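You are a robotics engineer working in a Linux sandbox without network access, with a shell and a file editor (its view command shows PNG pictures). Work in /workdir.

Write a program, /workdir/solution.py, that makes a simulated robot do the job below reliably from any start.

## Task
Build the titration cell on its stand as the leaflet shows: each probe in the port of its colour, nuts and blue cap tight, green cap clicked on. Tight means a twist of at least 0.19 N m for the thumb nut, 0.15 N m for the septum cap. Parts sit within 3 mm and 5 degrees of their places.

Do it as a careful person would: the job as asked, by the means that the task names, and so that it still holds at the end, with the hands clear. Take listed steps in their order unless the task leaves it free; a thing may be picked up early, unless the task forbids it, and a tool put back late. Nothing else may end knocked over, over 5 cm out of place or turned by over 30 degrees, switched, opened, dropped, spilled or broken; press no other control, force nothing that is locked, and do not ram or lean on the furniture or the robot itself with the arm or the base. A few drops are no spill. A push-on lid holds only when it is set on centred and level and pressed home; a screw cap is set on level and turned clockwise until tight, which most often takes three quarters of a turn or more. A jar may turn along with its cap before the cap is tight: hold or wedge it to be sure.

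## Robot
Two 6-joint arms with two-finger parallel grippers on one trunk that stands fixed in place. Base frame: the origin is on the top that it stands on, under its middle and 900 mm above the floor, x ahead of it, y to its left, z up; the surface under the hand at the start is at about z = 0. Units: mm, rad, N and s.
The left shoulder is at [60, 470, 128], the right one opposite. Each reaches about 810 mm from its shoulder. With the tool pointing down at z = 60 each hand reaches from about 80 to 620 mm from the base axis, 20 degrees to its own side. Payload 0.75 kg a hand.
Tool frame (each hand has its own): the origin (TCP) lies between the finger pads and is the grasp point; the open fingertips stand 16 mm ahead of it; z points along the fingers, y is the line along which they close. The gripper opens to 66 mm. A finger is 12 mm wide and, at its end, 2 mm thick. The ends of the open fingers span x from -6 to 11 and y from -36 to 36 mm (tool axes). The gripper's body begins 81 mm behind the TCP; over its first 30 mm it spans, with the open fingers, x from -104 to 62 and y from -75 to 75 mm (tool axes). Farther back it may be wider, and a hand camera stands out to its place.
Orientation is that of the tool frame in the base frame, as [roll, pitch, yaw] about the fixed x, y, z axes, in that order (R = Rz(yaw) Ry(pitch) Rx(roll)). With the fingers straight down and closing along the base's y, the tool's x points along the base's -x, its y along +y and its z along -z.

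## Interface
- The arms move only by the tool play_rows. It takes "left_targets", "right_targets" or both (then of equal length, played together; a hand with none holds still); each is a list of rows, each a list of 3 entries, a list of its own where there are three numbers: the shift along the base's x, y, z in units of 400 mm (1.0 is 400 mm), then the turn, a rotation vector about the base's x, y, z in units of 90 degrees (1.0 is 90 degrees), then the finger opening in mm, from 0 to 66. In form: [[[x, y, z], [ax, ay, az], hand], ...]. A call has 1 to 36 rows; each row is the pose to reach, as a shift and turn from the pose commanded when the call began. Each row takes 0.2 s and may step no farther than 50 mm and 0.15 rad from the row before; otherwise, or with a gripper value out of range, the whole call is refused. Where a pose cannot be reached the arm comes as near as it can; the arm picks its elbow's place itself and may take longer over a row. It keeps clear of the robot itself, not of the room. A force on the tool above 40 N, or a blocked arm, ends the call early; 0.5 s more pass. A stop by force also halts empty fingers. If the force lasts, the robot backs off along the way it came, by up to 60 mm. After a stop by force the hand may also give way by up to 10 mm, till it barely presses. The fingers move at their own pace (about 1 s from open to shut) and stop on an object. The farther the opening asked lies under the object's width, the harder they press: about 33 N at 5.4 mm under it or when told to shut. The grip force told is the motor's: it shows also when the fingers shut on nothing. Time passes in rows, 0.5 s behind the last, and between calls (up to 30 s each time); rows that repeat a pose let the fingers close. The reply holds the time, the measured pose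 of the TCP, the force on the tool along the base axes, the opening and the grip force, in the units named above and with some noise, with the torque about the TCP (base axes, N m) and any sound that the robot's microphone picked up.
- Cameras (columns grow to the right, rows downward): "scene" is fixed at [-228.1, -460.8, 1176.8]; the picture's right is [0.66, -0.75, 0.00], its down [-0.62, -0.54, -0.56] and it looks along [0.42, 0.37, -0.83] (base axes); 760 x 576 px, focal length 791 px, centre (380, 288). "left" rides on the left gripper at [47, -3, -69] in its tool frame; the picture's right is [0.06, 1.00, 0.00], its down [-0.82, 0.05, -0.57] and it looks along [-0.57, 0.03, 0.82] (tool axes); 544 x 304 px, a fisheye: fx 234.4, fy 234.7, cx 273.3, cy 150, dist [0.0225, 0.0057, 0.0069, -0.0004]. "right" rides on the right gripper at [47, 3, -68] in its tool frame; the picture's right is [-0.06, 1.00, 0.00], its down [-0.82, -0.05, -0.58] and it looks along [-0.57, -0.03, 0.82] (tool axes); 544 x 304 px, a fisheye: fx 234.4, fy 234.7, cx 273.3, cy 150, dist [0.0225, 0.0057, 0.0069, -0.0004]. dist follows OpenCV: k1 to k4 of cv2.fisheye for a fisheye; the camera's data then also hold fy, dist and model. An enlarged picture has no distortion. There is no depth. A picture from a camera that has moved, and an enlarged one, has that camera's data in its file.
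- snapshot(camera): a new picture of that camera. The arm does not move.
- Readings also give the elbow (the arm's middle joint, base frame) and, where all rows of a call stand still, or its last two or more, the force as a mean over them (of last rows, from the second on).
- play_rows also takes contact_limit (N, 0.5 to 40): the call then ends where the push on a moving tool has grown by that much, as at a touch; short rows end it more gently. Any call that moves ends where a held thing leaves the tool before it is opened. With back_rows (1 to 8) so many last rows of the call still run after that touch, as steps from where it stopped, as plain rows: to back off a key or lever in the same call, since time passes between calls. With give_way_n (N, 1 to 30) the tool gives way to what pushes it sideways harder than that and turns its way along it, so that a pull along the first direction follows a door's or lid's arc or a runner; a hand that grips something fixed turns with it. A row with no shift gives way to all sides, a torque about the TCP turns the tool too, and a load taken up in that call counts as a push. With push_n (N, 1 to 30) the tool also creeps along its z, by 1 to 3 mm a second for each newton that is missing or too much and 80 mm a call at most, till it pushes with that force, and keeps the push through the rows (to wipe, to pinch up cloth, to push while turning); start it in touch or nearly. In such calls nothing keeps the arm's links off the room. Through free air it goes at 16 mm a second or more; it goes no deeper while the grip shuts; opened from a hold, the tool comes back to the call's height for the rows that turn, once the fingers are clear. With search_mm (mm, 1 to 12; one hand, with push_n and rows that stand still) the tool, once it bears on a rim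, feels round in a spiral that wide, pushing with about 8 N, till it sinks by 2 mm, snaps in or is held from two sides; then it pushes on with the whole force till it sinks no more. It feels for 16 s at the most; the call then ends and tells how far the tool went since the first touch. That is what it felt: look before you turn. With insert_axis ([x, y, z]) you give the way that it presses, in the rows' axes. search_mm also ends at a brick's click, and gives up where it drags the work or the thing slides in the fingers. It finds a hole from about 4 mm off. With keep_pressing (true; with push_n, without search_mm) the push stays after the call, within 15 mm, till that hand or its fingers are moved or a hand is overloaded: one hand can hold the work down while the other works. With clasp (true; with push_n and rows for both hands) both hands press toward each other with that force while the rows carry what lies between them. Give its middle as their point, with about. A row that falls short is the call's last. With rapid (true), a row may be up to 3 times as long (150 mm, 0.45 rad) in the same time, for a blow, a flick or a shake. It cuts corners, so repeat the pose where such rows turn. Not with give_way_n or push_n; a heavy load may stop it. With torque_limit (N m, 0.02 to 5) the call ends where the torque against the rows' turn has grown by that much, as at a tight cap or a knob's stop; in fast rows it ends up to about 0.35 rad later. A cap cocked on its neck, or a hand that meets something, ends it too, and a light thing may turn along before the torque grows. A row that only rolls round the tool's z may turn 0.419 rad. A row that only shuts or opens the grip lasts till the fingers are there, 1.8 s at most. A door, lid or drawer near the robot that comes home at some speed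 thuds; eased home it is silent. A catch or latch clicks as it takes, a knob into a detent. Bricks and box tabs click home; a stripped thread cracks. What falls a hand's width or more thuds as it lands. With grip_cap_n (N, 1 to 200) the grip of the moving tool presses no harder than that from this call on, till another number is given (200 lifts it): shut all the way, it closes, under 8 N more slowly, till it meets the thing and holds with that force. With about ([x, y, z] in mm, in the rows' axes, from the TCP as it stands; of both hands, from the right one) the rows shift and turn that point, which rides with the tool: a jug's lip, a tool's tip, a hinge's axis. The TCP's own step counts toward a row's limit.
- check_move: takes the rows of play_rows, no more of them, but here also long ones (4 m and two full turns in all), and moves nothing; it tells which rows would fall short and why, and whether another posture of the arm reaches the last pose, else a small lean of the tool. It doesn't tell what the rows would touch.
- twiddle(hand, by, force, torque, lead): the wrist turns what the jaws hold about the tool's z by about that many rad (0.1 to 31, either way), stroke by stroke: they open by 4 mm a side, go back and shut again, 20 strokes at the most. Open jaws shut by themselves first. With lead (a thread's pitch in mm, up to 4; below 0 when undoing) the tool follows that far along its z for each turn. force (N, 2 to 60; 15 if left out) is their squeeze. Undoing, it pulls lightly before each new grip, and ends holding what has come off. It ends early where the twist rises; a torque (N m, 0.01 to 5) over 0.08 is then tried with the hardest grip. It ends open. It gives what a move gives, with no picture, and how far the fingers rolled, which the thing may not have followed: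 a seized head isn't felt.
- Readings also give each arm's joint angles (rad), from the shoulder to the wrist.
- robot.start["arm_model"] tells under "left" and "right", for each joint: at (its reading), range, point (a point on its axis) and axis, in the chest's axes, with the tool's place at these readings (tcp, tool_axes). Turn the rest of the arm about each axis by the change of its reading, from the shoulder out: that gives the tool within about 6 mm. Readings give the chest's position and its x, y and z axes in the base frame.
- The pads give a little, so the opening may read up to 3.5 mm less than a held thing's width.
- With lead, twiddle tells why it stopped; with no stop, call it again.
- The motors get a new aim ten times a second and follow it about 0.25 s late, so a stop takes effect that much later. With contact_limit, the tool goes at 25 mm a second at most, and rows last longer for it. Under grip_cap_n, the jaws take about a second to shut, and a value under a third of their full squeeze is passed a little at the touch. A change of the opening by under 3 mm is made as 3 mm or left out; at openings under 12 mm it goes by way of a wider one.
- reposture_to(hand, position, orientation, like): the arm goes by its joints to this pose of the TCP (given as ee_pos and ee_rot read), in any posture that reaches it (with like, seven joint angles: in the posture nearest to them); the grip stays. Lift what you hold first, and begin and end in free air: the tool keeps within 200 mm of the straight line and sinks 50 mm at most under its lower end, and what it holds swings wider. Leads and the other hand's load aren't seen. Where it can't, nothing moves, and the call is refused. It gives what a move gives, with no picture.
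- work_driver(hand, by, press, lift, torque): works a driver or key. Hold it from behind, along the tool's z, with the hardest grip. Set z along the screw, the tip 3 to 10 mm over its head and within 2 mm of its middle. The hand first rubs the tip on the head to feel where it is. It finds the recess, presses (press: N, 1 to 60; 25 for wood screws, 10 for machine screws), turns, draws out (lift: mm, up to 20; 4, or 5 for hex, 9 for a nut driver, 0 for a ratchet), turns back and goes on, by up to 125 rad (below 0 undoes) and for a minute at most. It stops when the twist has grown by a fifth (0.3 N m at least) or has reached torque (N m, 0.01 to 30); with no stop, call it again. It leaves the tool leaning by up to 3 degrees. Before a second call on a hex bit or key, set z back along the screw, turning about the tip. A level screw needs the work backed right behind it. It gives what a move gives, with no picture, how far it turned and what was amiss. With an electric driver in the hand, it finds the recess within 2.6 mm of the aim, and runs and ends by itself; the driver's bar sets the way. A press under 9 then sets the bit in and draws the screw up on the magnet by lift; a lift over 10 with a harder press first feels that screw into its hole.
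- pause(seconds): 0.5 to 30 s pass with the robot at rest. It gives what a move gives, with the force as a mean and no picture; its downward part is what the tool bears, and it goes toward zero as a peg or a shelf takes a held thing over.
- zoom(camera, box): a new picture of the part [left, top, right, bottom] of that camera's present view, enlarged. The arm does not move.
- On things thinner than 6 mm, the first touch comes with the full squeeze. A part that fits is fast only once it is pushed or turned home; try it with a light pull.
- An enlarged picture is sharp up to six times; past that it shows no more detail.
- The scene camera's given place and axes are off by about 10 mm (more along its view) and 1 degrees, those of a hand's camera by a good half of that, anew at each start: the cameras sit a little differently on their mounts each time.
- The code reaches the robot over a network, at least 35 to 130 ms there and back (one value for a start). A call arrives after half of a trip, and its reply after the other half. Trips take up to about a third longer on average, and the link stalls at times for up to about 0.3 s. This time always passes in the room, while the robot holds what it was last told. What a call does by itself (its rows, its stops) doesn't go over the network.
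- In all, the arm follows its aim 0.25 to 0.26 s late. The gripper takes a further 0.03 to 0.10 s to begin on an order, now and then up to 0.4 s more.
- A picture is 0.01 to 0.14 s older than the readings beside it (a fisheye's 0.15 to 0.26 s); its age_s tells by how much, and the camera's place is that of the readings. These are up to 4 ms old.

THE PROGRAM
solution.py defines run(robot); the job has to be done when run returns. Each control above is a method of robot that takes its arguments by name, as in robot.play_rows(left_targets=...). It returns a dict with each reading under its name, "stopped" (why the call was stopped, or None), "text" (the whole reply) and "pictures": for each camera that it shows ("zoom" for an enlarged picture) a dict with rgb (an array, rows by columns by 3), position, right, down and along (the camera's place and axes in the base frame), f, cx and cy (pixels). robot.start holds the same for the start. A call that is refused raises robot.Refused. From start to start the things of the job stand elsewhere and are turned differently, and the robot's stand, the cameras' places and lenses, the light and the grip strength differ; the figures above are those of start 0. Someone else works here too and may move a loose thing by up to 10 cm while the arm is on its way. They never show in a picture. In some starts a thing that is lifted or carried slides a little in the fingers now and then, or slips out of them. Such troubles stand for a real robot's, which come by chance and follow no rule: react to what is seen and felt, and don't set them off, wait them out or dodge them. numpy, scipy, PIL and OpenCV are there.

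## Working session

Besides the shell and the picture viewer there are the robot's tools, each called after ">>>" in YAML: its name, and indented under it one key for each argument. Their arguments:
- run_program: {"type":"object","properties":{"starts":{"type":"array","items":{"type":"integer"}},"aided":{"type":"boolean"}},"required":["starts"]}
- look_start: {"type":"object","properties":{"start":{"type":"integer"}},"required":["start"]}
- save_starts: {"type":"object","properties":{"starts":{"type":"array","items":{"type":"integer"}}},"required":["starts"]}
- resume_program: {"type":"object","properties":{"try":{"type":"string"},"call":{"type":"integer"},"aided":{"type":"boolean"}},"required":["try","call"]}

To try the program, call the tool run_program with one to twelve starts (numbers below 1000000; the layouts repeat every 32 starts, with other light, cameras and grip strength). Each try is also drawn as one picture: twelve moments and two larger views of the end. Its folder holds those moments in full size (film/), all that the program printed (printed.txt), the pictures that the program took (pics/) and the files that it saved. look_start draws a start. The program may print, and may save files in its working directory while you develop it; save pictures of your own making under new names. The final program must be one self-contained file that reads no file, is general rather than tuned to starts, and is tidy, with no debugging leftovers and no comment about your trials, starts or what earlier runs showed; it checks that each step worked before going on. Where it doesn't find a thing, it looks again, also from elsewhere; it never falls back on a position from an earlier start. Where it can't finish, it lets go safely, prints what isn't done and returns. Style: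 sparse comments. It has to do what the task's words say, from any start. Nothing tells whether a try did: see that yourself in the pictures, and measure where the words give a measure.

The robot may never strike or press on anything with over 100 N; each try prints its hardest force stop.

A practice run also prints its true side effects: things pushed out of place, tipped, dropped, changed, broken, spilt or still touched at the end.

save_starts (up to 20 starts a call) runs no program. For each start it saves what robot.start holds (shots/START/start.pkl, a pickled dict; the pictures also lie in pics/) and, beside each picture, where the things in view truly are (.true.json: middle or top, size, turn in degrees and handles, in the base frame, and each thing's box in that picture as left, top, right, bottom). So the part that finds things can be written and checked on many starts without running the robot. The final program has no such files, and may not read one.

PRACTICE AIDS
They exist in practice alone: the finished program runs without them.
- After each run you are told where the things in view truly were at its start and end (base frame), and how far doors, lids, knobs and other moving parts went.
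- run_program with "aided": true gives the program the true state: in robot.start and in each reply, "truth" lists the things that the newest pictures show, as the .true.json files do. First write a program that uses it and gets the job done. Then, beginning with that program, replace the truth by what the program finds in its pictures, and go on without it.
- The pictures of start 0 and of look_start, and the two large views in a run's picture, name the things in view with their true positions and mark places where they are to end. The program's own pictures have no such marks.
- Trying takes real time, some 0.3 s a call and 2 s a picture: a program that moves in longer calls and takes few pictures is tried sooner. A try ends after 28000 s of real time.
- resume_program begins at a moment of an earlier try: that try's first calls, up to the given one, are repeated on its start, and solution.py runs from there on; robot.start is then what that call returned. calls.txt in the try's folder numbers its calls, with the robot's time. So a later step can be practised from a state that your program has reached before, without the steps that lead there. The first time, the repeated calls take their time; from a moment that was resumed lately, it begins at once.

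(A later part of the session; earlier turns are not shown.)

```bash
cd /workdir && cat src/35_world.py src/40_arm.py
```

```text
class Limb:
    """An arm's true pose: its readings, the offsets and sag of its joints, and what these leave over."""
    DOUBT = np.r_[np.array([1.3, 1.3, 1.3, 2, 2, 2]) * DEG, 0, .002, .004, .01, .01, 0]
    SLOP = spread(.25, .25, 1.2, 1.2)

    def __init__(self, belief, side):
        self.side, self.errors, self.width = side, np.zeros(12), 66.0
        belief.enrol(self, 12)
        belief.blend(self.index, np.zeros((12, Belief.SIZE)), self.DOUBT)
        self.read(np.zeros(6))
        self.tool = Frame(belief, self, sigma=self.SLOP)
        self.mount = Frame(belief, self.tool)
        self.last_look = None

    def read(self, q):
        self.q, self.load = q, gravity_load(chain(self.side, q))
        self.nudge(0)

    def nudge(self, change):
        self.errors = self.errors + change
        self.angles = self.q + self.errors[:6] + self.errors[6:] * self.load
        self.frames = chain(self.side, self.angles)
        self.T = self.frames[-1]

    def jacobian(self):
        J, twists = GROUND.jacobian(), joint_twists(self.frames)
        J[:, self.index] = np.hstack([twists, twists * self.load])
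        return J

    def as_read(self, angles):
        return angles - self.errors[:6] - self.errors[6:] * gravity_load(chain(self.side, angles))

    def allows(self, angles, spare=SPARE):
        if angles is None:
            return False
        q = (angles - self.errors[:6]) * (SIDES[self.side], 1, 1, 1, 1, 1)
        return (q > LOWEST + spare).all() and (q < HIGHEST - spare).all()

    def age(self):
        """What a picture told of the leftover error fades as the arm moves away."""
        if self.last_look is not None:
            moved = pose_miss(self.last_look, self.T)
            keep = np.exp(-(norm(moved[3:]) + 200 * norm(moved[:3]) + 1) / 600)
            self.tool.local = exp(log(self.tool.local) * keep)
            self.tool.loosen(self.SLOP * np.sqrt(1 - keep ** 2), keep)
        self.last_look = self.T

    def bodies(self):
        return [(UPPER_ARM, self.frames[1]), (FOREARM, self.frames[2]), (HAND, self.tool.T)]


class Thing(Frame):
    def __init__(self, belief, kind):
        super().__init__(belief)
        self.kind, self.shape = kind, SHAPES[kind]
        self.known, self.snapped, self.credit = False, False, 0
        self.origin, self.haunts = None, {}

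    @property
    def fitted(self):
        return isinstance(self.parent, Thing) and self.parent.kind != "rack"

    @property
    def middle(self):
        return carry(self.T, self.shape.middle)

    @property
    def base(self):
        """The lowest of the things that carry it."""
        return self.parent.base if isinstance(self.parent, Thing) else self

    def unsettle(self):
        """Allows for its having been nudged."""
        lift = .02 if self.kind in ("stand", "rack") else 1
        self.loosen(spread(4 * lift, 5 * (self.shape.turn > 0), 5, 2.5 * lift))


LEAFLET_LEAN = 30 * DEG
LEAFLET = Shape([Solid([(x, y, z) for x in (-213, 213)
                        for y, z in ((-4, 0), (150, 267), (157, 265), (195, 0))])])
# How dark the leaflet is printed, in squares of 17 mm.
LEAFLET_PRINT = np.array([list(row) for row in (
    "244544444443311111111110 233444344443322111221111 211243124422244113431232 "
    "111212343224413334314511 135423675225423555324521 256523444335424656424521 "
    "333323234423334455433321 322242114521254224642211 237411231212322253213411 "
    "136411452125732397225511 135311452356654676424521 322231221344455556522311 "
    "321251011521112234542111 113111015940011126874101 115210015851001017984000 "
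    "013211025651000017774000 114431112321111123333111 ").split()], np.float32)
TABLE = np.array([(x, y, 0.0) for x in range(60, 900, 160) for y in range(-640, 641, 160)])

# Round stand-ins by which the large things are found before their turn is known.
BLOBS = {kind: Shape([drum(radius, 0, height, .1, colour)]) for kind, radius, height, colour in
         (("stand", 92, 30, BEIGE), ("rack", 130, 4, GREY), ("head", 60, 14, GREY))}
BLOBS["glass"] = glass_shape(GREEN * 7)
LOADED_RACK = Shape(SHAPES["rack"].solids, [SHAPES[kind].edges + np.outer(np.eye(6)[0], slot)
                                            for kind, slot in SLOTS.items()], 2 * np.pi)
# How much of its outline a thing has to show to be found.
NEEDED = dict.fromkeys(SHAPES, .72) | {"stand": .55, "rack": .62, "head": .65, "glass": .48}
COVERS = {"centring ring": "glass", "glass": "seal ring", "cross": "seal ring", "septum": "blue cap"}


class World:
    """Where everything is, as far as the pictures have shown."""

    def __init__(self):
        self.belief = Belief()
        self.limbs = {side: Limb(self.belief, side) for side in SIDES}
        self.scene, self.camera = Frame(self.belief), Frame(self.belief)
        self.things = [Thing(self.belief, kind) for kind in SHAPES for _ in range(3 if kind == "nut" else 1)]
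        self.leaflet, self.leaflet_score = None, .45
        self.balance, self.picture, self.source = {}, None, None

    def __getitem__(self, kind):
        return next(thing for thing in self.things if thing.kind == kind)

    def group(self, thing):
        return [other for other in self.things if other is thing or other.rides_on(thing)]

    def declare(self, thing, known):
        for member in self.group(thing):
            member.known, member.credit = known, 1

    def marker(self, thing):
        """What a thing is best known by: the stand hides under its head."""
        return self["head"] if self["head"].fitted and thing is self["stand"] else thing

    def fixtures(self):
        out = [(MAST, np.eye(4))] + [(FOOT, pose(shoulder(side) * (1, 1, 0))) for side in SIDES]
        return out + ([] if self.leaflet is None else [(LEAFLET, self.leaflet)])

    def take_in(self, source, data):
        """Makes a picture the present one."""
        first = source not in self.balance
        if first:
            self.balance[source] = balance_of(data["rgb"])
        self.picture, self.source = Picture(data, self.balance[source]), source
        stated = self.picture.stated
        if source == "scene":
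            if first:
                self.scene.reset(GROUND, stated, np.r_[np.full(3, .7 * DEG), 8, 8, 13])
            self.camera.reset(self.scene, np.eye(4), np.r_[np.full(3, 1e-4), .1, .1, .5])
            return
        limb = self.limbs[source]
        if first:
            limb.stated_mount = inv(chain(source, limb.q)[-1]) @ stated
            limb.mount.reset(limb.tool, limb.stated_mount, np.r_[np.full(3, .4 * DEG), 4.5, 4, 7.5])
        limb.read(follow(source, limb.q, stated @ inv(limb.stated_mount)))
        limb.age()
        self.camera.reset(limb.mount, np.eye(4), np.r_[np.full(3, 3e-4), .05, .05, .05])

    def blockers(self, thing):
        out = [(shape, T, 8) for shape, T in self.fixtures()]
        for side, limb in self.limbs.items():
            own = side == self.source
            out += [(shape, T, 8) for shape, T in limb.bodies()[:1 if own else 3]]
            out.append((finger_shapes(round(limb.width)), limb.tool.T, .5 if own else 3))
        out += [(other.shape, other.T, -.5 if other.parent is thing or thing.parent is other else 1)
                for other in self.things if other.known and other is not thing
                and (thing.kind, other.kind) != ("cross", "glass")]
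        back = inv(self.camera.T)
        return [(shape, back @ T, grow) for shape, T, grow in out]

    def match(self, frame, shape, blockers, doubt=0.0):
        T, J = self.belief.relate(self.camera, frame)
        return Match(self.picture, shape, T, J @ self.belief.P @ J.T + np.diag(np.ones(6) * doubt ** 2), blockers)

    def accept(self, frame, match):
        T, J = self.belief.relate(self.camera, frame)
        offset = log(inv(T) @ match.guess)
        floor = .08 + .25 * T[2, 3] / match.picture.f
        blur = np.linalg.inv(np.eye(6) + match.info * spread(.15, .1, floor, floor) ** 2)
        pull = (match.info + match.prior) @ match.twist + match.info @ offset
        self.belief.correct(J, blur @ match.info, blur @ pull)

    def see_fingers(self):
        limb = self.limbs[self.source]
        match = self.match(limb.tool, fingertips(limb.width), [])
        if match.score > .78 and match.surprise < 30:
            self.accept(limb.tool, match)
        return match

    def track(self, thing):
        """Looks for a known thing where it is believed to be; a loose one that is missing there loses credit."""
        match = self.match(thing, self.looks(thing), self.blockers(thing))
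        vague = np.sqrt(np.diag(match.spread)[3:].sum()) > 15
        needed = NEEDED[thing.kind] - (.08 if vague else .17 * (thing.kind != "glass"))
        match.seen = match.score > needed and match.surprise < 30 and match.shown > (.4 if vague else .15)
        match.missed = not match.seen and match.shown > .4
        if match.seen:
            self.accept(thing, match)
            thing.credit = np.clip(thing.credit + 1, 0, 3)
        elif match.shown > .7 and match.score < needed - .1 and thing.parent is GROUND and len(self.group(thing)) == 1:
            thing.credit -= 1
        return match

    def track_all(self):
        """Tracks the things that show most clearly first."""
        known = [thing for thing in self.things if thing.known and self.looks(thing)]
        return {thing: self.track(thing) for thing in sorted(
            known, key=lambda t: (t.kind in ("stand", "glass", "cross"), -t.shape.radius))}

    def looks(self, thing):
        """The shape by which a thing is tracked in the present picture, or None where it shows too poorly."""
        near, cover = self.source != "scene", COVERS.get(thing.kind)
        if cover and thing.fitted and self[cover].fitted:
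            return None
        if thing.kind not in ("glass", "cross"):
            return thing.shape
        if thing.parent is GROUND:
            return CROSS_NEAR if near and thing.kind == "cross" else thing.shape
        if thing.fitted and near:
            return CROSS_TOP if thing.kind == "cross" else GLASS_FLOOR

    def ground_at(self, thing, place):
        """Height at which a thing rests at a place, and the doubt of its pose there."""
        rack, size = self["rack"], thing.shape.width / 2
        if rack.known and thing is not rack:
            outside = (abs(carry(inv(rack.T), place)[:2]) - (125, 110)).max()
            if outside < -size - 10:
                return 4.0, spread(.3, 0, 0, .3)
            if outside < size + 10:
                return 2.0, spread(min(8, 110 / size), 0, 0, 2)
        return 0.0, spread(.15, 0, 0, .2)

    def scan(self, shape, cells, reach, step):
        """Poses on the table, within reach of the cells, at which the picture looks most like the shape."""
        picture, back, found = self.picture, inv(self.camera.T), []
        side = np.arange(-reach, reach + step / 2, step)
        shifts = np.stack(np.meshgrid(side, side, [0]), -1).reshape(-1, 3)
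        for cell in cells:
            middle = cell + EZ * shape.middle[2]
            slides = picture.pixel(carry(back, middle + shifts))
            if not picture.inside(slides).any() or carry(back, middle)[2] < 60:
                continue
            slides = (slides - picture.pixel(carry(back, middle))).astype(np.float32)
            for yaw in np.arange(0, shape.turn + 1e-3, 2 * step / shape.radius):
                T = back @ pose(cell, EZ * yaw)
                points, normals, colours = shape.outline(inv(T)[:3, 3], 24 + int(shape.radius / 4))
                uv, normals, scale = picture.project(T, points, normals)
                uv = uv.astype(np.float32)[:, None] + slides
                score = picture.support(uv, normals, colours, max(1, .6 * step * np.median(scale)))
                score = score.mean(0).reshape(len(side), -1)
                peaks = np.flatnonzero((score == cv2.dilate(score, np.ones((7, 7)))) & (score > .2))
                found += [(score.flat[i], cell + shifts[i], yaw) for i in peaks]
        return [entry[1:] for entry in sorted(found, key=lambda entry: -entry[0])[:200]]

    def is_free(self, thing, place):
        """Whether the thing could stand there without being inside another."""
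        height = 1.5 if thing.shape.width > 70 else 8
        points = place + np.vstack([circle(.3 * thing.shape.width, height, n=6), height * EZ])
        others = [(t.shape, t.T) for t in self.things if t.known and t is not thing] + self.fixtures()
        return not any(norm(carry(T, shape.middle) - place) < shape.radius + thing.shape.radius
                       and shape.distance(carry(inv(T), points)).min() < 0 for shape, T in others)

    def discover(self, thing, cells=TABLE):
        """Searches the present picture for a thing whose place is not known."""
        marker = self.marker(thing)
        offset = inv(thing.T) @ marker.T
        shape = LOADED_RACK if thing.kind == "rack" else marker.shape
        blockers, back = self.blockers(thing), inv(self.camera.T)
        step, reach = np.clip(shape.radius / 6, 2.8, 7.5), 80
        probes = shape.surface(8)[thin(len(shape.surface(8)), 30)]

        def best(found, count):
            return list(islice(((place, yaw) for place, yaw in found if self.is_free(marker, place) and in_view(
                self.picture, back @ pose(place, EZ * yaw), probes, blockers).mean() > .4), count))

        blob = BLOBS.get(marker.kind)
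        found = self.scan(blob or shape, cells + EZ * offset[2, 3], reach, blob.radius / 5 if blob else step)
        if blob and shape.turn:
            found = self.scan(shape, [place for place, _ in best(found, 3)], blob.radius / 2.5, step)
        matches = []
        for place, yaw in best(found, 6):
            height, doubt = self.ground_at(thing, place)
            T = pose(place + EZ * height, EZ * yaw)
            ray = inv(back @ T)[:3, 3] * .02
            wide = np.diag((doubt + spread(1, 5 * (shape.turn > 0), step * .7, 1)) ** 2)
            wide[3:, 3:] += np.outer(ray, ray)
            match = Match(self.picture, shape, back @ T, wide, blockers)
            matches.append((match.score * min(1, .5 + match.shown), match, T, doubt))
        score, match, T, doubt = max(matches, key=lambda entry: entry[0], default=(0,) * 4)
        if score < NEEDED[marker.kind]:
            return False
        thing.reset(GROUND, T @ inv(offset), doubt + spread(0, 15 * (shape.turn > 0), 80, 0))
        self.accept(marker, match)
        if thing.kind == "rack":
            for kind, slot in SLOTS.items():
                if self[kind].parent is GROUND:
                    self[kind].reset(thing, pose(slot), spread(1, 0, 1, .3))
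                    self[kind].haunts[thing] = pose(slot)
        self.declare(thing, True)
        return True

    def discover_all(self):
        for thing in self.things:
            if thing.parent is GROUND and thing.kind not in SLOTS and not (thing.known and thing.credit >= 0):
                self.discover(thing)

    def recover(self, thing):
        """Searches the present picture for a lost thing in the seats where it has been or was to go."""
        last = thing.T
        for parent, local in thing.haunts.items():
            thing.reset(parent, local, spread(2, 8 * (thing.shape.turn > 0), 1.5, 3))
            match = self.match(thing, self.looks(thing) or thing.shape, self.blockers(thing))
            if match.score > NEEDED[thing.kind] - .08 and match.shown > .3 and match.surprise < 30:
                self.accept(thing, match)
                self.declare(thing, True)
                return True
            thing.reset(GROUND, last, 0.0)
        return False

    def find_leaflet(self):
        """Slides the leaflet's print over planes that lean as it does."""
        picture, back = self.picture, inv(self.camera.T)
        rows, columns = LEAFLET_PRINT.shape
        across, up = np.meshgrid(np.arange(-700, 700, 8.67), (rows - np.arange(rows)) * 17.46)
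        for yaw, depth in product(np.radians([a + b for a in (-90, 90) for b in range(-24, 25, 3)]),
                                  range(-900, 900, 8)):
            T = rot(EZ * yaw) @ pose(EY * depth)
            if not 150 < T[0, 3] < 900 or inv(back @ T)[:3, 3] @ (0, -np.cos(LEAFLET_LEAN), .5) < 100:
                continue
            points = np.stack([across, up * np.sin(LEAFLET_LEAN), up * np.cos(LEAFLET_LEAN)], -1)
            uv = picture.pixel(carry(back @ T, points))
            dark = -picture.sample(uv, int(np.clip(np.log2(12 * picture.f / norm((back @ T)[:3, 3])), 0, 4))).sum(-1)
            dark = np.maximum(dark - np.percentile(dark, 30), 0) ** .5
            for half in (0, 1):
                score = cv2.matchTemplate(dark[:, half::2].copy(), LEAFLET_PRINT ** .5, cv2.TM_CCOEFF_NORMED)[0]
                if score.max() > self.leaflet_score:
                    middle = across[0, half::2][score.argmax():][:columns].mean()
                    self.leaflet, self.leaflet_score = T @ pose(EX * middle), score.max()



# ---------------------------------------------------------------- moving an arm

class Stopped(Trouble):
    """The robot ended a move early."""


def along(start, miss, share):
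    return pose(start[:3, 3] + miss[3:] * share, miss[:3] * share) @ rot(log(start)[:3])


class Arm:
    """Moves a limb. Its joints are soft and stick, so each is led by its slack in the way it goes."""
    SLACK = np.array([2.2, 3, 7, 1.7, 3.2, 1.6]) / 1000
    SLACK_PER_LOAD = np.array([0, 1.35, 0, 0, 0, 0]) / 1000
    SAG = np.array([0, -2.8, -2, 0, -5, 0]) / 1000
    STIFFNESS = np.array([43, 300, 250, 10, 40, 10])

    def __init__(self, robot, limb):
        self.robot, self.limb, self.side = robot, limb, limb.side
        self.opening, self.held, self.held_width, self.exit = 66.0, None, 0.0, None
        self.take(robot.start)
        self.rebase()

    def take(self, reply):
        side = self.side
        turn = Rotation.from_euler("xyz", reply[side + "_ee_rot"]).as_rotvec()
        q = np.array(reply[side + "_joint angles"])[[0, 1, 3, 4, 5, 6]] * SIGNS[side]
        self.limb.read(follow(side, q, pose(reply[side + "_ee_pos"], turn)))
        self.limb.age()
        self.limb.width, self.reply = reply[side + "_width"], reply

    def lead(self, q, way=0.0):
        load = gravity_load(chain(self.side, q))
        return q + self.SAG * load + way * (self.SLACK + self.SLACK_PER_LOAD * abs(load))

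    def rebase(self):
        """Guesses the commanded pose, from which rows count; the next moves correct the guess."""
        self.aim, self.doubt = chain(self.side, self.lead(self.limb.q))[-1], 20.0

    def play(self, aims, **limits):
        """Commands joint angles, one set per row, or more rows where the steps are too long.
        Returns whether all rows were within reach."""
        poses = [self.aim]
        for T in (chain(self.side, q)[-1] for q in aims):
            start, miss = poses[-1], pose_miss(poses[-1], T)
            count = int(max(norm(miss[:3]) / .125, norm(miss[3:]) / 48)) + 1
            poses += [along(start, miss, (k + 1) / count) for k in range(count)]
        reached = True
        while len(poses) > 1:
            steps = (pose_miss(self.aim, T) for T in poses[1:37])
            steps = list(takewhile(lambda step: norm(step[:3]) < 1.8, steps))
            poses = poses[len(steps):]
            reached &= self.send(steps, **limits)
            if self.reply["stopped"]:
                raise Stopped(self.reply["stopped"])
        return reached

    def send(self, steps, **limits):
        """Plays turns and shifts from the commanded pose. Returns whether they ran to their end."""
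        rows = [[(step[3:] / 400).tolist(), (step[:3] / (np.pi / 2)).tolist(), float(self.opening)] for step in steps]
        self.take(self.robot.play_rows(**{self.side + "_targets": rows}, **limits))
        self.aim = along(self.aim, steps[-1], 1)
        ended = self.reply["stopped"] or "out of reach" in self.reply["text"] or "push_n" in limits
        if ended:
            self.rebase()
        if self.held and "snap" in self.reply.get("heard", ""):
            self.held.snapped = True
        if self.held and (self.limb.width < .5 * self.held_width or "left the tool" in self.reply["text"]):
            thing, self.held, thing.known = self.held, None, False
            thing.attach(GROUND)
            raise Trouble(f"the {thing.kind} has slipped out of the fingers")
        return not ended

    def move(self, path, force=np.zeros(3), touch=False, **limits):
        """Goes through true joint angles, one set per row, and brings a force to bear over the first rows."""
        start = anchor = self.limb.q
        aims, zone = [], .0012
        for row, q in enumerate(map(self.limb.as_read, path), 1):
            anchor, frames = np.clip(anchor, q - zone, q + zone), chain(self.side, q)
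            strain = force @ joint_twists(frames, frames[-1, :3, 3])[3:] / 1000 / self.STIFFNESS
            aims.append(self.lead(q, (q - anchor) / zone) + strain * min(1, row / (norm(force) // 4 + 1)))
        reached = self.play(aims + aims[-1:] * (3 if abs(q - start)[3] > .02 else 1), **limits)
        if reached and not (force.any() or touch):
            self.doubt += .06 + min(joint_travel(start, q) / 400, 1)
            gain = self.doubt / (self.doubt + 1)
            late = np.where(abs(q - anchor) > .9 * zone, q - self.limb.q, 0).clip(-.08, .08)
            miss = pose_miss(chain(self.side, q)[-1], chain(self.side, q - late)[-1])
            self.aim, self.doubt = along(self.aim, miss, gain), gain

    def go(self, *waypoints):
        """Moves by the joints, easing off at each waypoint."""
        path = [self.limb.angles]
        for q in waypoints:
            shares = np.linspace(0, np.pi, int(joint_travel(path[-1], q) / 32) + 3)[1:]
            path += list(path[-1] + np.outer((1 - np.cos(shares)) / 2, q - path[-1]))
        self.move(path[1:])
        if joint_travel(self.limb.angles, path[-1]) > 70:
            raise Stopped("the arm fell short")

    def steer(self, part, *goals, any_yaw=True, step=10.0, **more):
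        """Brings part, a pose in the tool frame, to each goal in a straight line."""
        part, path = self.limb.tool.local @ part, [self.limb.angles]
        for goal in goals:
            start = chain(self.side, path[-1])[-1] @ part
            miss = pose_miss(start, goal)
            if any_yaw:
                miss[:3] = swing(start[:3, 2], goal[:3, 2])
            count = int(max(norm(miss[3:]) / step, norm(miss[:3]) / .05)) + 2
            for share in np.sin(np.arange(1, count + 1) / count * np.pi / 2):
                path.append(follow(self.side, path[-1], along(start, miss, share), part, any_yaw))
        self.move(path[1:], **more)

    def shift(self, by, **more):
        self.steer(np.eye(4), pose(by) @ self.limb.tool.T, any_yaw=False, **more)

    def withdraw(self):
        """Leaves a narrow place in the direction, and as far as the point, noted on the way in."""
        if self.exit:
            way, point = self.exit
            self.shift(way * max(way @ (point - self.limb.tool.T[:3, 3]), 0), step=14)
            self.exit = None

    def set_opening(self, opening):
        self.opening = opening
        self.send(np.zeros((1, 6)))

    def pinch(self, hold):
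        """Shuts the fingers and tells whether they hold something of the right width; else they open again."""
        self.set_opening(0)
        if max(hold.width - 4.5, 1) < self.limb.width < hold.width + 2.5:
            return True
        self.set_opening(hold.opening)
        return False

    def relax(self):
        self.play([self.lead(self.limb.q)] * 2)

    def press(self, start, newtons):
        """Presses straight down from the joint angles start."""
        with suppress(Stopped):
            q = follow(self.side, start, pose(-EZ) @ chain(self.side, start)[-1])
            self.move([q] * int(newtons // 4 + 2), -EZ * newtons)

    def haul(self, goal):
        """Draws a load to a pose of the tool, harder while it lags. So that it hardly creeps out of the pads,
        the tool goes slowly and lifts a little."""
        start, path = self.limb.tool.T, [self.limb.angles]
        miss = pose_miss(start, goal)
        for share in np.linspace(0, 1, int(norm(miss[3:]) / 4) + 2):
            path.append(follow(self.side, path[-1], along(start, miss, share), self.limb.tool.local))
        way = unit(miss[3:])
        for newtons in (9, 12, 15):
            self.move(path, way * newtons + EZ * 7)
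            if pose_miss(self.limb.tool.T, goal)[3:] @ way < 8:
                return
            path = path[-1:] * 6

    def feel_for_hole(self, newtons):
        self.send(np.zeros((2, 6)), push_n=newtons, search_mm=5, insert_axis=[0, 0, -1])

    def roll(self, by, pace, sink=0.0, **limits):
        """Lowers the hand by sink and turns the wrist."""
        shares = np.linspace(0 if sink else 1 / (int(abs(by) / pace) + 1), 1, int(abs(by) / pace) + 1 + (sink > 0))
        return self.send([np.r_[self.aim[:3, 2] * by * share, 0, 0, -sink] for share in shares], **limits)

    def screw(self, hold, thread, angle, easy):
        """Turns what stands between the open fingers clockwise, stroke by stroke, by angle or till it is tight.
        Over the angle easy it is sure to run freely. Returns how far it went and whether it is tight."""
        went, tight = 0.0, False
        while went < angle - .2 and not tight:
            self.roll(max(-2.7, min(self.limb.q[5], 2.6 - (angle - went))) - self.limb.q[5], .4)
            if not self.pinch(hold):
                raise Trouble("the fingers found nothing to turn")
            start, end = self.limb.q[5], min(2.6, self.limb.q[5] + angle - went)
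            while self.limb.q[5] < end - .15 and not tight:
                free = min(easy - went + start, end) - self.limb.q[5]
                by, pace = (free, .38) if free > .8 else (min(end - self.limb.q[5], 2.7), .08)
                if not self.roll(by, pace, by * thread.pitch / (2 * np.pi), torque_limit=.15):
                    tight = self.tighten(thread.torque)
            went += self.limb.q[5] - start
            self.set_opening(hold.width + 9)
        return went, tight

    def tighten(self, torque):
        """Turns on in small steps while the twist is building up. Returns whether it has reached torque,
        or stays near it where the pads slide."""
        twists = []
        while self.limb.q[5] < 2.85 and len(twists) < 30:
            self.roll(.1 if twists[1:] and twists[-1] < torque - .07 else .05, .03)
            twists.append(self.reply[self.side + "_moment"][2])
            if any(len(twists) >= count and np.mean(twists[-count:]) > share * torque
                   for count, share in ((1, 1.3), (3, 1), (8, .82))):
                return True
            if len(twists) > 2 and max(twists[-2:]) < .09:
                break
        return False
```

```bash
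cd /workdir && cat src/45_plan.py
```

```text
# ---------------------------------------------------------------- planning

Stance = namedtuple("Stance", "cost index above")
Plan = namedtuple("Plan", "cost side hold slope grip")
Drag = namedtuple("Drag", "cost rod shift swept blocking")
Thread = namedtuple("Thread", "pitch turns torque")
TILTS = 0, 12, 24, 33, 40, 45
STEEP = TILTS + (52, 58, 64)


@dataclass(frozen=True)
class Hold:
    """How a part is pinched: its width there, the height of the fingertips and their offsets from its axis,
    the hand's angles to choose from (degrees), and the share of the usual margins that is kept."""
    width: float
    tips: float
    wall: float = 0.0
    back: float = 0.0
    pad: float = 2.0
    spare: float = 22.0
    release: float = 8.0
    lift: float = 70.0
    step: int = 15
    tilts: tuple = TILTS
    leans: tuple = (0,)
    skews: tuple = (0,)
    care: float = 1.0

    @property
    def opening(self):
        return self.width + self.spare

    def grips(self, tilt=0, lean=0, skew=0, wall=1):
        """Poses of the tool in the part's frame, all round the part."""
        tilt, lean = tilt * DEG, lean * DEG
        height = self.tips + 8 * np.cos(tilt) + (9.5 - self.pad) * np.sin(tilt) + abs(lean) * self.width / 2
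        slope = rot(EZ * skew * DEG) @ rot(EX * lean) @ rot(-EY * tilt) @ DOWN @ pose((-self.pad, 0, 8 - TIP))
        return [rot(EZ * yaw * DEG) @ pose((-self.back, wall * self.wall, height)) @ slope
                for yaw in range(0, 360, self.step)]

    def ways(self):
        """How far the hand slopes, with its grips, the most upright first."""
        ways = product(self.tilts, self.leans, self.skews, (1, -1) if self.wall else (1,))
        return sorted(((way[0] + 2 * abs(way[1]) + abs(way[2]) / 2, self.grips(*way)) for way in ways),
                      key=lambda way: way[0])

    def finer(self):
        return replace(self, tilts=tuple(range(self.tilts[0], self.tilts[-1] + 1, 4)), spare=min(self.spare, 12),
                       step=self.step if self.back else 10, care=.4)

    def cramped(self, shape):
        """For a part that only has to be got out of a corner."""
        return replace(self.finer(), tilts=tuple(range(0, 55, 6)), lift=45, skews=(0, -18, 18) if self.back else (0,),
                       leans=(0, -8, 8, -16, 16) if shape.width < 45 else (0,))


HOLDS = {
    "centring ring": Hold(8.2, 7.5, wall=34.7, spare=16),
    "glass": Hold(3, 58, wall=45.7, spare=18, lift=60),
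    "cross": Hold(10, 3, back=16, pad=3.5, spare=14, step=90),
    "seal ring": Hold(11, 3, wall=44.5, spare=16),
    "head": Hold(21, PLATE + 2.5),
    "nut": Hold(26.4, 3.5, pad=0, spare=18),
    "septum": Hold(19.4, 7),
    "blue cap": Hold(31.3, 4, pad=0, spare=18),
    "drain tube": Hold(14, 88, spare=12, lift=82, tilts=STEEP),
    "dosing tip": Hold(14, 88, spare=12, lift=82, tilts=STEEP),
    "electrode": Hold(16, 88, spare=12, lift=82, tilts=STEEP),
    "drying tube": Hold(24.2, 50, spare=12, lift=50, tilts=STEEP),
    "green cap": Hold(24.8, 3, spare=18),
}
# The fingers reach the bottom of the glass only nearly shut, and with the hand turned to pass between the rods.
INTO_GLASS = Hold(10, 4.5, back=-14, pad=3.5, spare=12, release=4, lift=120, step=90, tilts=(9,))
TURNING_LIFT = 36.0
ROD = Hold(6, 54, back=-8, spare=26, lift=60, tilts=STEEP)
LONGEST_PULL = 125.0
# The stand, pulled by a rod, turns like a trailer whose hitch has a length between these.
HITCHES = 110, 400


def with_margin(points, reach=0.0):
    """Adds to each point the room it needs, which grows with its distance from the fingertips."""
    return np.c_[points, .05 * np.minimum(norm(points, axis=1) + reach, 300)]


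@cache
def hand_points(opening):
    fingers = finger_shapes(0).surface(6)
    fingers = fingers[fingers[:, 2] < TIP - 5]
    return [with_margin(fingers + np.sign(fingers[:, 1:2]) * EY * opening / 2), with_margin(HAND.surface(11))]


def supposed(thing, moved):
    if moved.get(thing) is not None:
        return moved[thing]
    return supposed(thing.parent, moved) @ thing.local if isinstance(thing.parent, Thing) else thing.T


def backed(T, by, slant):
    """A tool pose drawn back: straight up, or along the fingers."""
    return T @ pose(-EZ * by) if slant else pose(EZ * by) @ T


class Room:
    """What an arm has to keep clear of, with some things moved or (None) taken away."""
    FOREARM_POINTS = with_margin(FOREARM.surface(22), 300)

    def __init__(self, world, side, moved={}, more=()):
        bodies = [*world.fixtures(), *more]
        bodies += [(t.shape, supposed(t, moved)) for t in world.things if t.known and moved.get(t, 0) is not None]
        self.side, self.limb = side, world.limbs[side]
        self.solids = [(solid, inv(T)) for shape, T in bodies for solid in shape.solids]
        corners = [carry(T, solid.corners) for shape, T in bodies for solid in shape.solids]
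        self.low, self.high = np.array([c.min(0) for c in corners]), np.array([c.max(0) for c in corners])

    def gap(self, points, margins, most, floor=True):
        margins = np.broadcast_to(margins, len(points))
        least = min((points[:, 2] - margins).min(), most) if floor else most
        low, high = self.low - most - margins.max(), self.high + most + margins.max()
        for i in np.flatnonzero(((low < points.max(0)) & (high > points.min(0))).all(1)):
            near = ((points > low[i]) & (points < high[i])).all(1)
            if near.any():
                solid, back = self.solids[i]
                least = min(least, (solid.distance(carry(back, points[near])) - margins[near]).min())
        return least

    def arm_gap(self, q, opening, load=None, most=18.0, care=1.0):
        frames = chain(self.side, q)
        clouds = [(frames[-1], points) for points in hand_points(round(opening))]
        clouds += [(frames[2], self.FOREARM_POINTS)] + ([] if load is None else [(frames[-1], load)])
        return min(self.gap(carry(T, points[:, :3]), points[:, 3] * care, most) for T, points in clouds)

    def stance(self, tools, opening, column, care=1.0, slant=False):
        """The cost, index and upper joint angles of the best tool pose to come down to, or None."""
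        options, best = [], None
        for i, T in enumerate(tools):
            ends = (solve_joints(self.side, backed(T, height, slant)) for height in (column, 0))
            ends = list(takewhile(lambda q: self.limb.allows(q, SPARE * max(care, 0)), ends))
            if len(ends) == 2 and abs(ends[0] - ends[1]).max() < 1:
                options.append((12 * abs(ends[1][3]) + ends[1][5] ** 2 / 2 + 2 / ends[0][2] ** 2, i, ends))
        for cost, i, (high, low) in sorted(options, key=lambda option: option[:2]):
            if best and cost >= best.cost:
                break
            gap = 7.0
            for share in np.linspace(0, 1, int(column / 30) + 2):
                if gap > 1:
                    q = follow(self.side, low + (high - low) * share, backed(tools[i], column * share, slant))
                    gap = self.arm_gap(q, opening, most=gap, care=care)
            cost += (7 - gap) ** 2 / 2
            if gap > 1 and not (best and cost >= best.cost):
                best = Stance(cost, i, high)
        return best

    def some_stance(self, tools, opening, column, slant=False):
        """A stance for a move that was planned before, if need be with less margin than then."""
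        for care in (1, .4, -.3):
            stance = self.stance(tools, opening, column, care, slant)
            if stance:
                return stance
        raise Trouble("there is no room for the hand")

    def route(self, start, goal, opening, load=None):
        """Waypoints from start to goal, by way of raised postures where the straight way is not free."""
        nodes = [start, *raised(self.side, start), *raised(self.side, goal), goal]
        half, last = len(nodes) // 2, len(nodes) - 1
        ends = [self.arm_gap(q, opening, load) for q in (start, goal)]

        @cache
        def free(a, b, margin):
            length = joint_travel(nodes[a], nodes[b])
            shares = np.linspace(0, 1, int(length / min(22, 6 + margin)) + 2)[1:]
            for share in sorted(shares, key=lambda share: share * 7.3 % 1):
                q = nodes[a] + (nodes[b] - nodes[a]) * share
                needed = min(margin, *(gap - 2 + joint_travel(q, end) * margin / 160
                                       for gap, end in zip(ends, (start, goal))))
                if not self.limb.allows(q, -.01) or self.arm_gap(q, opening, load, needed + 1) < needed:
                    return False
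            return True

        ways = [list(dict.fromkeys((0, a, b, last))) for a in range(half) for b in range(half, last + 1)]
        ways.sort(key=lambda way: sum(joint_travel(nodes[a], nodes[b]) + 40 for a, b in zip(way, way[1:])))
        for margin, way in product((16, 8, 2), ways):
            if all(free(*leg, margin) for leg in sorted(zip(way, way[1:]), key=lambda leg: leg[0] < half <= leg[1])):
                return [nodes[i] for i in way[1:]]
        raise Trouble("there is no free way for the arm")


def raised(side, q):
    """Postures with the wrist higher and, as needed or by choice, nearer, or with the hand swung up."""
    x, y, z = chain(side, q)[4, :3, 3] - shoulder(side)
    for rise, share, swung in ((50, 1, 0), (110, 1, 0), (180, 1, 0), (270, 1, 0), (60, .75, 0), (180, .7, 0),
                               (300, .6, 0), (60, 1, .2), (150, 1, .3)):
        height = min(z + rise, 500)
        radius = np.clip(np.hypot(x, y) * share, 220, np.sqrt(592 ** 2 - height ** 2))
        change = posture(side, radius, 0, height + 128 - LINKS[5, 2])[1:3] - q[1:3]
        up = q + np.r_[0, change, 0, 0, 0]
        if abs(q[3]) < .6:
            up[4] = np.clip(q[4] - change.sum() - swung, .3, 2)
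        yield up


class Seat:
    """Where a part of a kind is let go. It may first touch at mouth above that, comes down from column,
    is pressed with push, may stand high by slack while it is held, and has some play sideways."""

    def __init__(self, kind, parent, nominal, mouth=0.0, column=0.0, push=6.0, slack=4.0, play=.7,
                 thread=None, glass=None):
        self.kind, self.parent, self.nominal, self.column = kind, parent, nominal, max(column, mouth + 28)
        self.mouth, self.push, self.slack, self.play, self.thread = mouth, push, slack, play, thread
        self.inside = mouth - min(mouth, 7) / 2
        self.glass, self.hold = glass, INTO_GLASS if glass else HOLDS[kind]
        self.keyed = kind == "head" and parent is not GROUND

    @property
    def local(self):
        """In the glass, the seat lies halfway between its axis and the stand's."""
        return pose(self.glass.local[:3, 3] * (.5, .5, 0)) @ self.nominal if self.glass else self.nominal

    @property
    def T(self):
        return self.parent.T @ self.local

    def options(self, grip):
        """The poses on its parent that a part in this grip may be given."""
        if self.glass:
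            return [self.local @ rot(EZ * (np.arctan2(-y, -x) - yaw_of(grip))) for x, y in RODS]
        return [self.local @ rot(EZ * yaw * DEG) for yaw in range(0, 360, 360 if self.keyed else 15)]

    def offset(self, thing):
        """A part's tilt, its distance from the seat's axis and its height above the seat."""
        T = inv(self.T) @ thing.T
        return angle_between(T[:3, 2], EZ), norm(T[:2, 3]), T[2, 3]

    def guides(self, thing):
        tilt, aside, height = self.offset(thing)
        return self.mouth and tilt < 10 * DEG and aside < 4 and height < self.inside

    def has(self, thing):
        if not thing.fitted or self.thread:
            return thing.fitted and self.guides(thing)
        if self.kind == "green cap":
            return thing.snapped
        tilt, aside, height = self.offset(thing)
        return tilt < 4.5 * DEG and aside < (1.8 if self.glass else 2.5) and height + tilt * thing.shape.width / 4 < 2.8


def seats(world):
    """The parts' seats, in the leaflet's order."""
    stand, head = world["stand"], world["head"]

    def on(kind, parent, z, at=(0, 0), **more):
        return Seat(kind, parent, pose((*at, z)), **more)

    return [on("centring ring", stand, DECK + 1, mouth=6, column=130),
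            on("glass", stand, DECK + 1, mouth=17, column=130, play=1.5),
            on("cross", stand, DECK + 5, column=120, push=0, play=1.7, glass=world["glass"]),
            on("seal ring", stand, HEAD_HEIGHT - 13, mouth=8, column=55),
            on("head", stand, HEAD_HEIGHT - 1, mouth=29, push=8),
            *[on("nut", stand, ROD_TOP - 8, rod, mouth=8, slack=5, thread=Thread(1, 5.6, .3)) for rod in RODS],
            on("septum", head, 25.5, mouth=7, push=16),
            on("blue cap", head, 27, mouth=13, slack=8, thread=Thread(3, 2, .26)),
            *[on(kind, head, PLATE - depth, PORTS[kind], mouth=depth, push=8) for kind, depth in
              (("drain tube", 66), ("dosing tip", 66), ("electrode", 66), ("drying tube", 13))],
            on("green cap", world["drying tube"], 71, mouth=9, push=24)]


def room_for(world, side, thing, parent, moved={}):
    """The room without a part that is taken from parent or set on it. See INTO_GLASS for the cross."""
    gone = [thing] + [world["glass"], parent] * (thing.kind == "cross" and parent is not GROUND)
    return Room(world, side, {**moved, **dict.fromkeys(gone)})


def plan_picks(world, thing, start, hold, keyed=False, moved={}):
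    """Yields ways to take a thing at start, the most upright first; if keyed, one for each turn about it."""
    rooms = {side: Room(world, side, {**moved, thing: None}) for side in SIDES if reach(side, start[:3, 3]) < 830}
    for (slope, grips), side in product(hold.ways(), rooms):
        for choice in [[grip] for grip in grips] if keyed else [grips]:
            stance = rooms[side].stance([start @ grip for grip in choice], hold.opening, hold.lift, hold.care)
            if stance:
                yield Plan(slope + stance.cost, side, hold, slope, choice[stance.index])


def plan_place(world, thing, picks, seat, failed=(), moved={}):
    """The best of the picks with which the thing can be set on the seat, or None."""
    rooms, best = {side: room_for(world, side, thing, seat.parent, moved) for side in SIDES}, None
    for plan in picks:
        if best and plan.slope >= best.cost:
            break
        failures = sum((other.side, other.slope, other.hold) == (plan.side, plan.slope, plan.hold) for other in failed)
        stance = failures < 3 and rooms[plan.side].stance(
            [seat.parent.T @ local @ plan.grip for local in seat.options(plan.grip)],
            plan.hold.width + plan.hold.release, seat.column, plan.hold.care if seat.parent is not GROUND else 1)
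        if stance and not (best and best.cost <= plan.cost + stance.cost + 14 * failures):
            best = plan._replace(cost=plan.cost + stance.cost + 14 * failures)
    return best


def plan_transfer(world, thing, start, seat, hold, failed=(), moved={}):
    """The best plan by which one arm takes the thing from start to its seat, or None."""
    return plan_place(world, thing, plan_picks(world, thing, start, hold, seat.keyed, moved), seat, failed, moved)


def plan_turn(world, thing):
    """The arm that can spin its upright hand round a nut or a cap."""
    hold, plans = HOLDS[thing.kind], []
    grips = hold.grips()
    for care, (side, limb) in product((1, .3), world.limbs.items()):
        room = Room(world, side, {thing: None})
        stance = room.stance([thing.T @ grip for grip in grips], hold.opening, TURNING_LIFT, care)
        if stance:
            q = solve_joints(side, thing.T @ grips[stance.index])
            if all(room.arm_gap(np.r_[q[:5], roll], hold.opening, care=care) > 0 for roll in np.linspace(-2.7, 2.7, 12)):
                cost = stance.cost + joint_travel(limb.angles, q) / 100 - 100 * care
                plans.append(Plan(cost, side, replace(hold, lift=TURNING_LIFT), 0, grips[stance.index]))
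    if not plans:
        raise Trouble(f"no arm has room to turn the {thing.kind}")
    return min(plans, key=lambda plan: plan.cost)


def plan_order(world, waiting):
    """The probes' seats in the order in which the probes are least in each other's way."""
    @cache
    def best(left):
        moved = {world[seat.kind]: seat.T for seat in waiting if seat not in left}
        orders = []
        for seat in left:
            thing = world[seat.kind]
            plans = (plan_transfer(world, thing, thing.T, seat, hold, (), moved) for hold in (seat.hold, seat.hold.finer()))
            cost = next((plan.cost + 100 * k for k, plan in enumerate(plans) if plan), 999)
            rest = best(tuple(other for other in left if other is not seat))
            orders.append((cost ** 2 + rest[0], [seat] + rest[1]))
        return min(orders, key=lambda order: order[0], default=(0, []))

    return best(tuple(waiting))[1]


def free_spots(world, thing, avoid):
    """Places on the table or the mat where the thing has room, with how much."""
    spots = np.array([(x, y, 9.0) for x in range(20, 680, 16) for y in range(-640, 641, 16)])
    spots = spots[np.minimum(reach("left", spots), reach("right", spots)) < 600]
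    bodies = world.fixtures() + [(t.shape, t.T) for t in world.things if t.known and t is not thing] + avoid
    gaps = np.min([solid.distance(carry(inv(T), spots + EZ * z)) for shape, T in bodies for solid in shape.solids
                   for z in (0, 55) if solid.high[2] > 5], axis=0) - thing.shape.width / 2
    for spot, gap in zip(spots[gaps > 15], gaps[gaps > 15]):
        height = world.ground_at(thing, spot)[0]
        if height != 2:
            yield np.array([*spot[:2], height]), gap


def plan_relay(world, thing, goal, onward=lambda T: True, avoid=[], failed=()):
    """A stop on the table, from which the thing can go onward to the goal, and the plan to get there; or None."""
    def strain(place, gap):
        there = min(max(reach(side, place), reach(side, thing.middle), 570) for side in sides)
        further = min(max(reach(side, place), 520) + max(reach(side, goal), 480) for side in SIDES)
        return there + 2 * further - 2 * min(gap, 70) + .05 * norm(place - thing.middle)

    for hold in (HOLDS[thing.kind], HOLDS[thing.kind].cramped(thing.shape)):
        picks = sorted(plan_picks(world, thing, thing.T, hold), key=lambda plan: plan.cost)
        sides, tried = {plan.side for plan in picks}, []
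        picks = sorted((plan for side in sides for plan in [p for p in picks if p.side == side][:8]),
                       key=lambda plan: plan.slope)
        for place, _ in sorted(free_spots(world, thing, avoid) if picks else [], key=lambda spot: strain(*spot)):
            if len(tried) < 70 and all(norm(place - other) > 30 for other in tried):
                tried.append(place)
                stop = Seat(thing.kind, GROUND, pose(place, EZ * yaw_of(thing.T)), column=hold.lift, push=0)
                plan = plan_place(world, thing, picks, stop, failed)
                if plan and onward(stop.T):
                    return stop, plan


def plan_move(world, thing, seat, failed=()):
    """The seat itself or a stop on the way to it, and the plan to take the thing there."""
    for hold in (seat.hold, seat.hold.finer()):
        plan = plan_transfer(world, thing, thing.T, seat, hold, failed)
        move = (seat, plan) if plan else thing.kind not in SLOTS and plan_relay(
            world, thing, seat.T[:3, 3], lambda T: plan_transfer(world, thing, T, seat, hold), failed=failed)
        if move:
            return move
    raise Trouble(f"no arm can bring the {thing.kind} to its place")


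def upright_room(world, place):
    """By how many mm the better arm can reach past a place with its hand upright above the cell."""
    rooms = []
    for side, limb in world.limbs.items():
        x, y, _ = place - shoulder(side)
        radius, waist = np.hypot(x, y), (np.arctan2(y, x) - limb.errors[0]) * SIDES[side]
        rooms.append(min(524 - radius, radius - 230, (waist - LOWEST[0] - SPARE[0]) * radius))
    return max(rooms)


def probe_lean(world, place, probes):
    """How far (degrees) a hand has to lean to bring the probes from their rack to a cell at that place."""
    def lean(side, place, z):
        tilts = np.arange(0, 91, 2) * DEG
        x, y, _ = place - shoulder(side)
        fits = np.hypot(np.hypot(x, y) - 200 * np.sin(tilts), z - 128 + 200 * np.cos(tilts)) < 590
        beyond = max(0, LOWEST[0] + SPARE[0] - np.arctan2(y, x) * SIDES[side]) * np.hypot(x, y)
        return tilts[fits].min(initial=np.pi / 2) / DEG + beyond / 4

    return max(min(max(lean(side, probe.middle, 200), lean(side, place, 270)) for side in SIDES) for probe in probes)


def site_room(world, T):
    return min(upright_room(world, place) for place in carry(T, np.c_[RODS + [(0, 0)], np.zeros(4)]))


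def trail(T, rod, shift, hitch, share=1.0):
    """The stand's pose when one rod has been pulled by shift; the rest swings in behind it, as a trailer does."""
    ahead = swing(T[:3, :3] @ rod * (1, 1, 0), shift)[2]
    turn = ahead - 2 * np.arctan(np.tan(ahead / 2) * np.exp(-norm(shift) * share / hitch))
    return pose(carry(T, rod) + shift * share, EZ * turn) @ rot(log(T)[:3]) @ pose(-rod)


def pulled(side, foot, shift):
    """The frame of a rod's foot after a pull, turned along with the arm."""
    before = (foot[:3, 3] - shoulder(side)) * (1, 1, 0)
    return pose(foot[:3, 3] + shift, swing(before, before + shift))


def plan_pull(world, rod, shift, moved={}):
    """How to pull a rod by shift, or else by a part of it: that part and the plan, in the frame of the rod's foot."""
    stand = world["stand"]
    foot, shift = pose(carry(stand.T, rod)), shift / np.ceil(norm(shift) / LONGEST_PULL)
    for part in (shift * share for share in (1, .6, .35) if share == 1 or share * norm(shift) > 40):
        ends, plans = [trail(stand.T, rod, part, hitch) for hitch in HITCHES], []
        for side in SIDES:
            rooms = [Room(world, side, {**moved, stand: T}) for T in (stand.T, *ends)]
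            end = pulled(side, foot, part)
            for tilt in ROD.tilts:
                grips = [grip for grip in ROD.grips(tilt) if world.limbs[side].allows(solve_joints(side, foot @ grip))
                         and all(room.stance([end @ grip], ROD.opening, ROD.lift, slant=True) for room in rooms[1:])]
                stance = rooms[0].stance([foot @ grip for grip in grips], ROD.opening, ROD.lift, slant=True)
                if stance:
                    plans.append(Plan(tilt + stance.cost, side, ROD, tilt, grips[stance.index]))
                    break
        if plans:
            return part, min(plans, key=lambda plan: plan.cost)


def plan_drag(world, probes, upright):
    """Where to pull the stand so that the probes and, if upright, the threads can be reached.
    None if it may stay."""
    stand = world["stand"]

    def strain(T):
        room = site_room(world, T) if upright else 99
        return max(probe_lean(world, T[:3, 3], probes), 40) + 1.5 * max(0, 24 - room) + 500 * (room < 4)

    present = strain(stand.T)
    if site_room(world, stand.T) > 4 if upright else present <= 60:
        return None
    small = [t for t in world.things if t.known and t.parent is GROUND and t.kind in HOLDS]
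    fixed = Room(world, "left", dict.fromkeys(small + world.group(stand)))
    outline = stand.shape.solids[0].surface(14)
    outline = outline[(outline[:, 2] < 5) & (abs(outline[:, :2]).max(1) > 70)] * (1, 1, 0)
    at_first, options = fixed.gap(carry(stand.T, outline), 0, 15, floor=False), []
    for at, x, y in product(RODS, range(-420, 201, 15), range(-300, 301, 15)):
        rod, shift = np.array([*at, 0]), np.array([x, y, 0.0])
        if norm(shift) > 25 and angle_between(stand.T[:3, :3] @ rod, shift) < 80 * DEG:
            cost = max(strain(trail(stand.T, rod, shift, hitch)) for hitch in HITCHES) + .04 * norm(shift)
            options.append((cost, rod, shift))
    best = None
    for cost, rod, shift in sorted(options, key=lambda option: option[0]):
        if cost > min(present, 300, best.cost if best else 300):
            break
        shares = np.linspace(0, 1, int(norm(shift) / 20) + 2)[1:]
        swept = [(trail(stand.T, rod, shift, hitch, share), share) for share in shares[::-1] for hitch in HITCHES]
        if any(fixed.gap(carry(T, outline), 0, 15, floor=False) < min(12, at_first - 3 + share * norm(shift) / 15)
               for T, share in swept):
            continue
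        swept = [T for T, _ in swept]
        blocking = [t for t in small if min(stand.shape.solids[0].distance(carry(inv(T) @ t.T, t.shape.corners)).min()
                                            - 14 * (k < 2) for k, T in enumerate(swept)) < 8]
        cost += 4 * len(blocking)
        if (not best or cost < best.cost) and plan_pull(world, rod, shift, dict.fromkeys(blocking)):
            best = Drag(cost, rod, shift, swept, blocking)
    if not best and upright:
        raise Trouble("the stand cannot be brought within reach")
    return best
```

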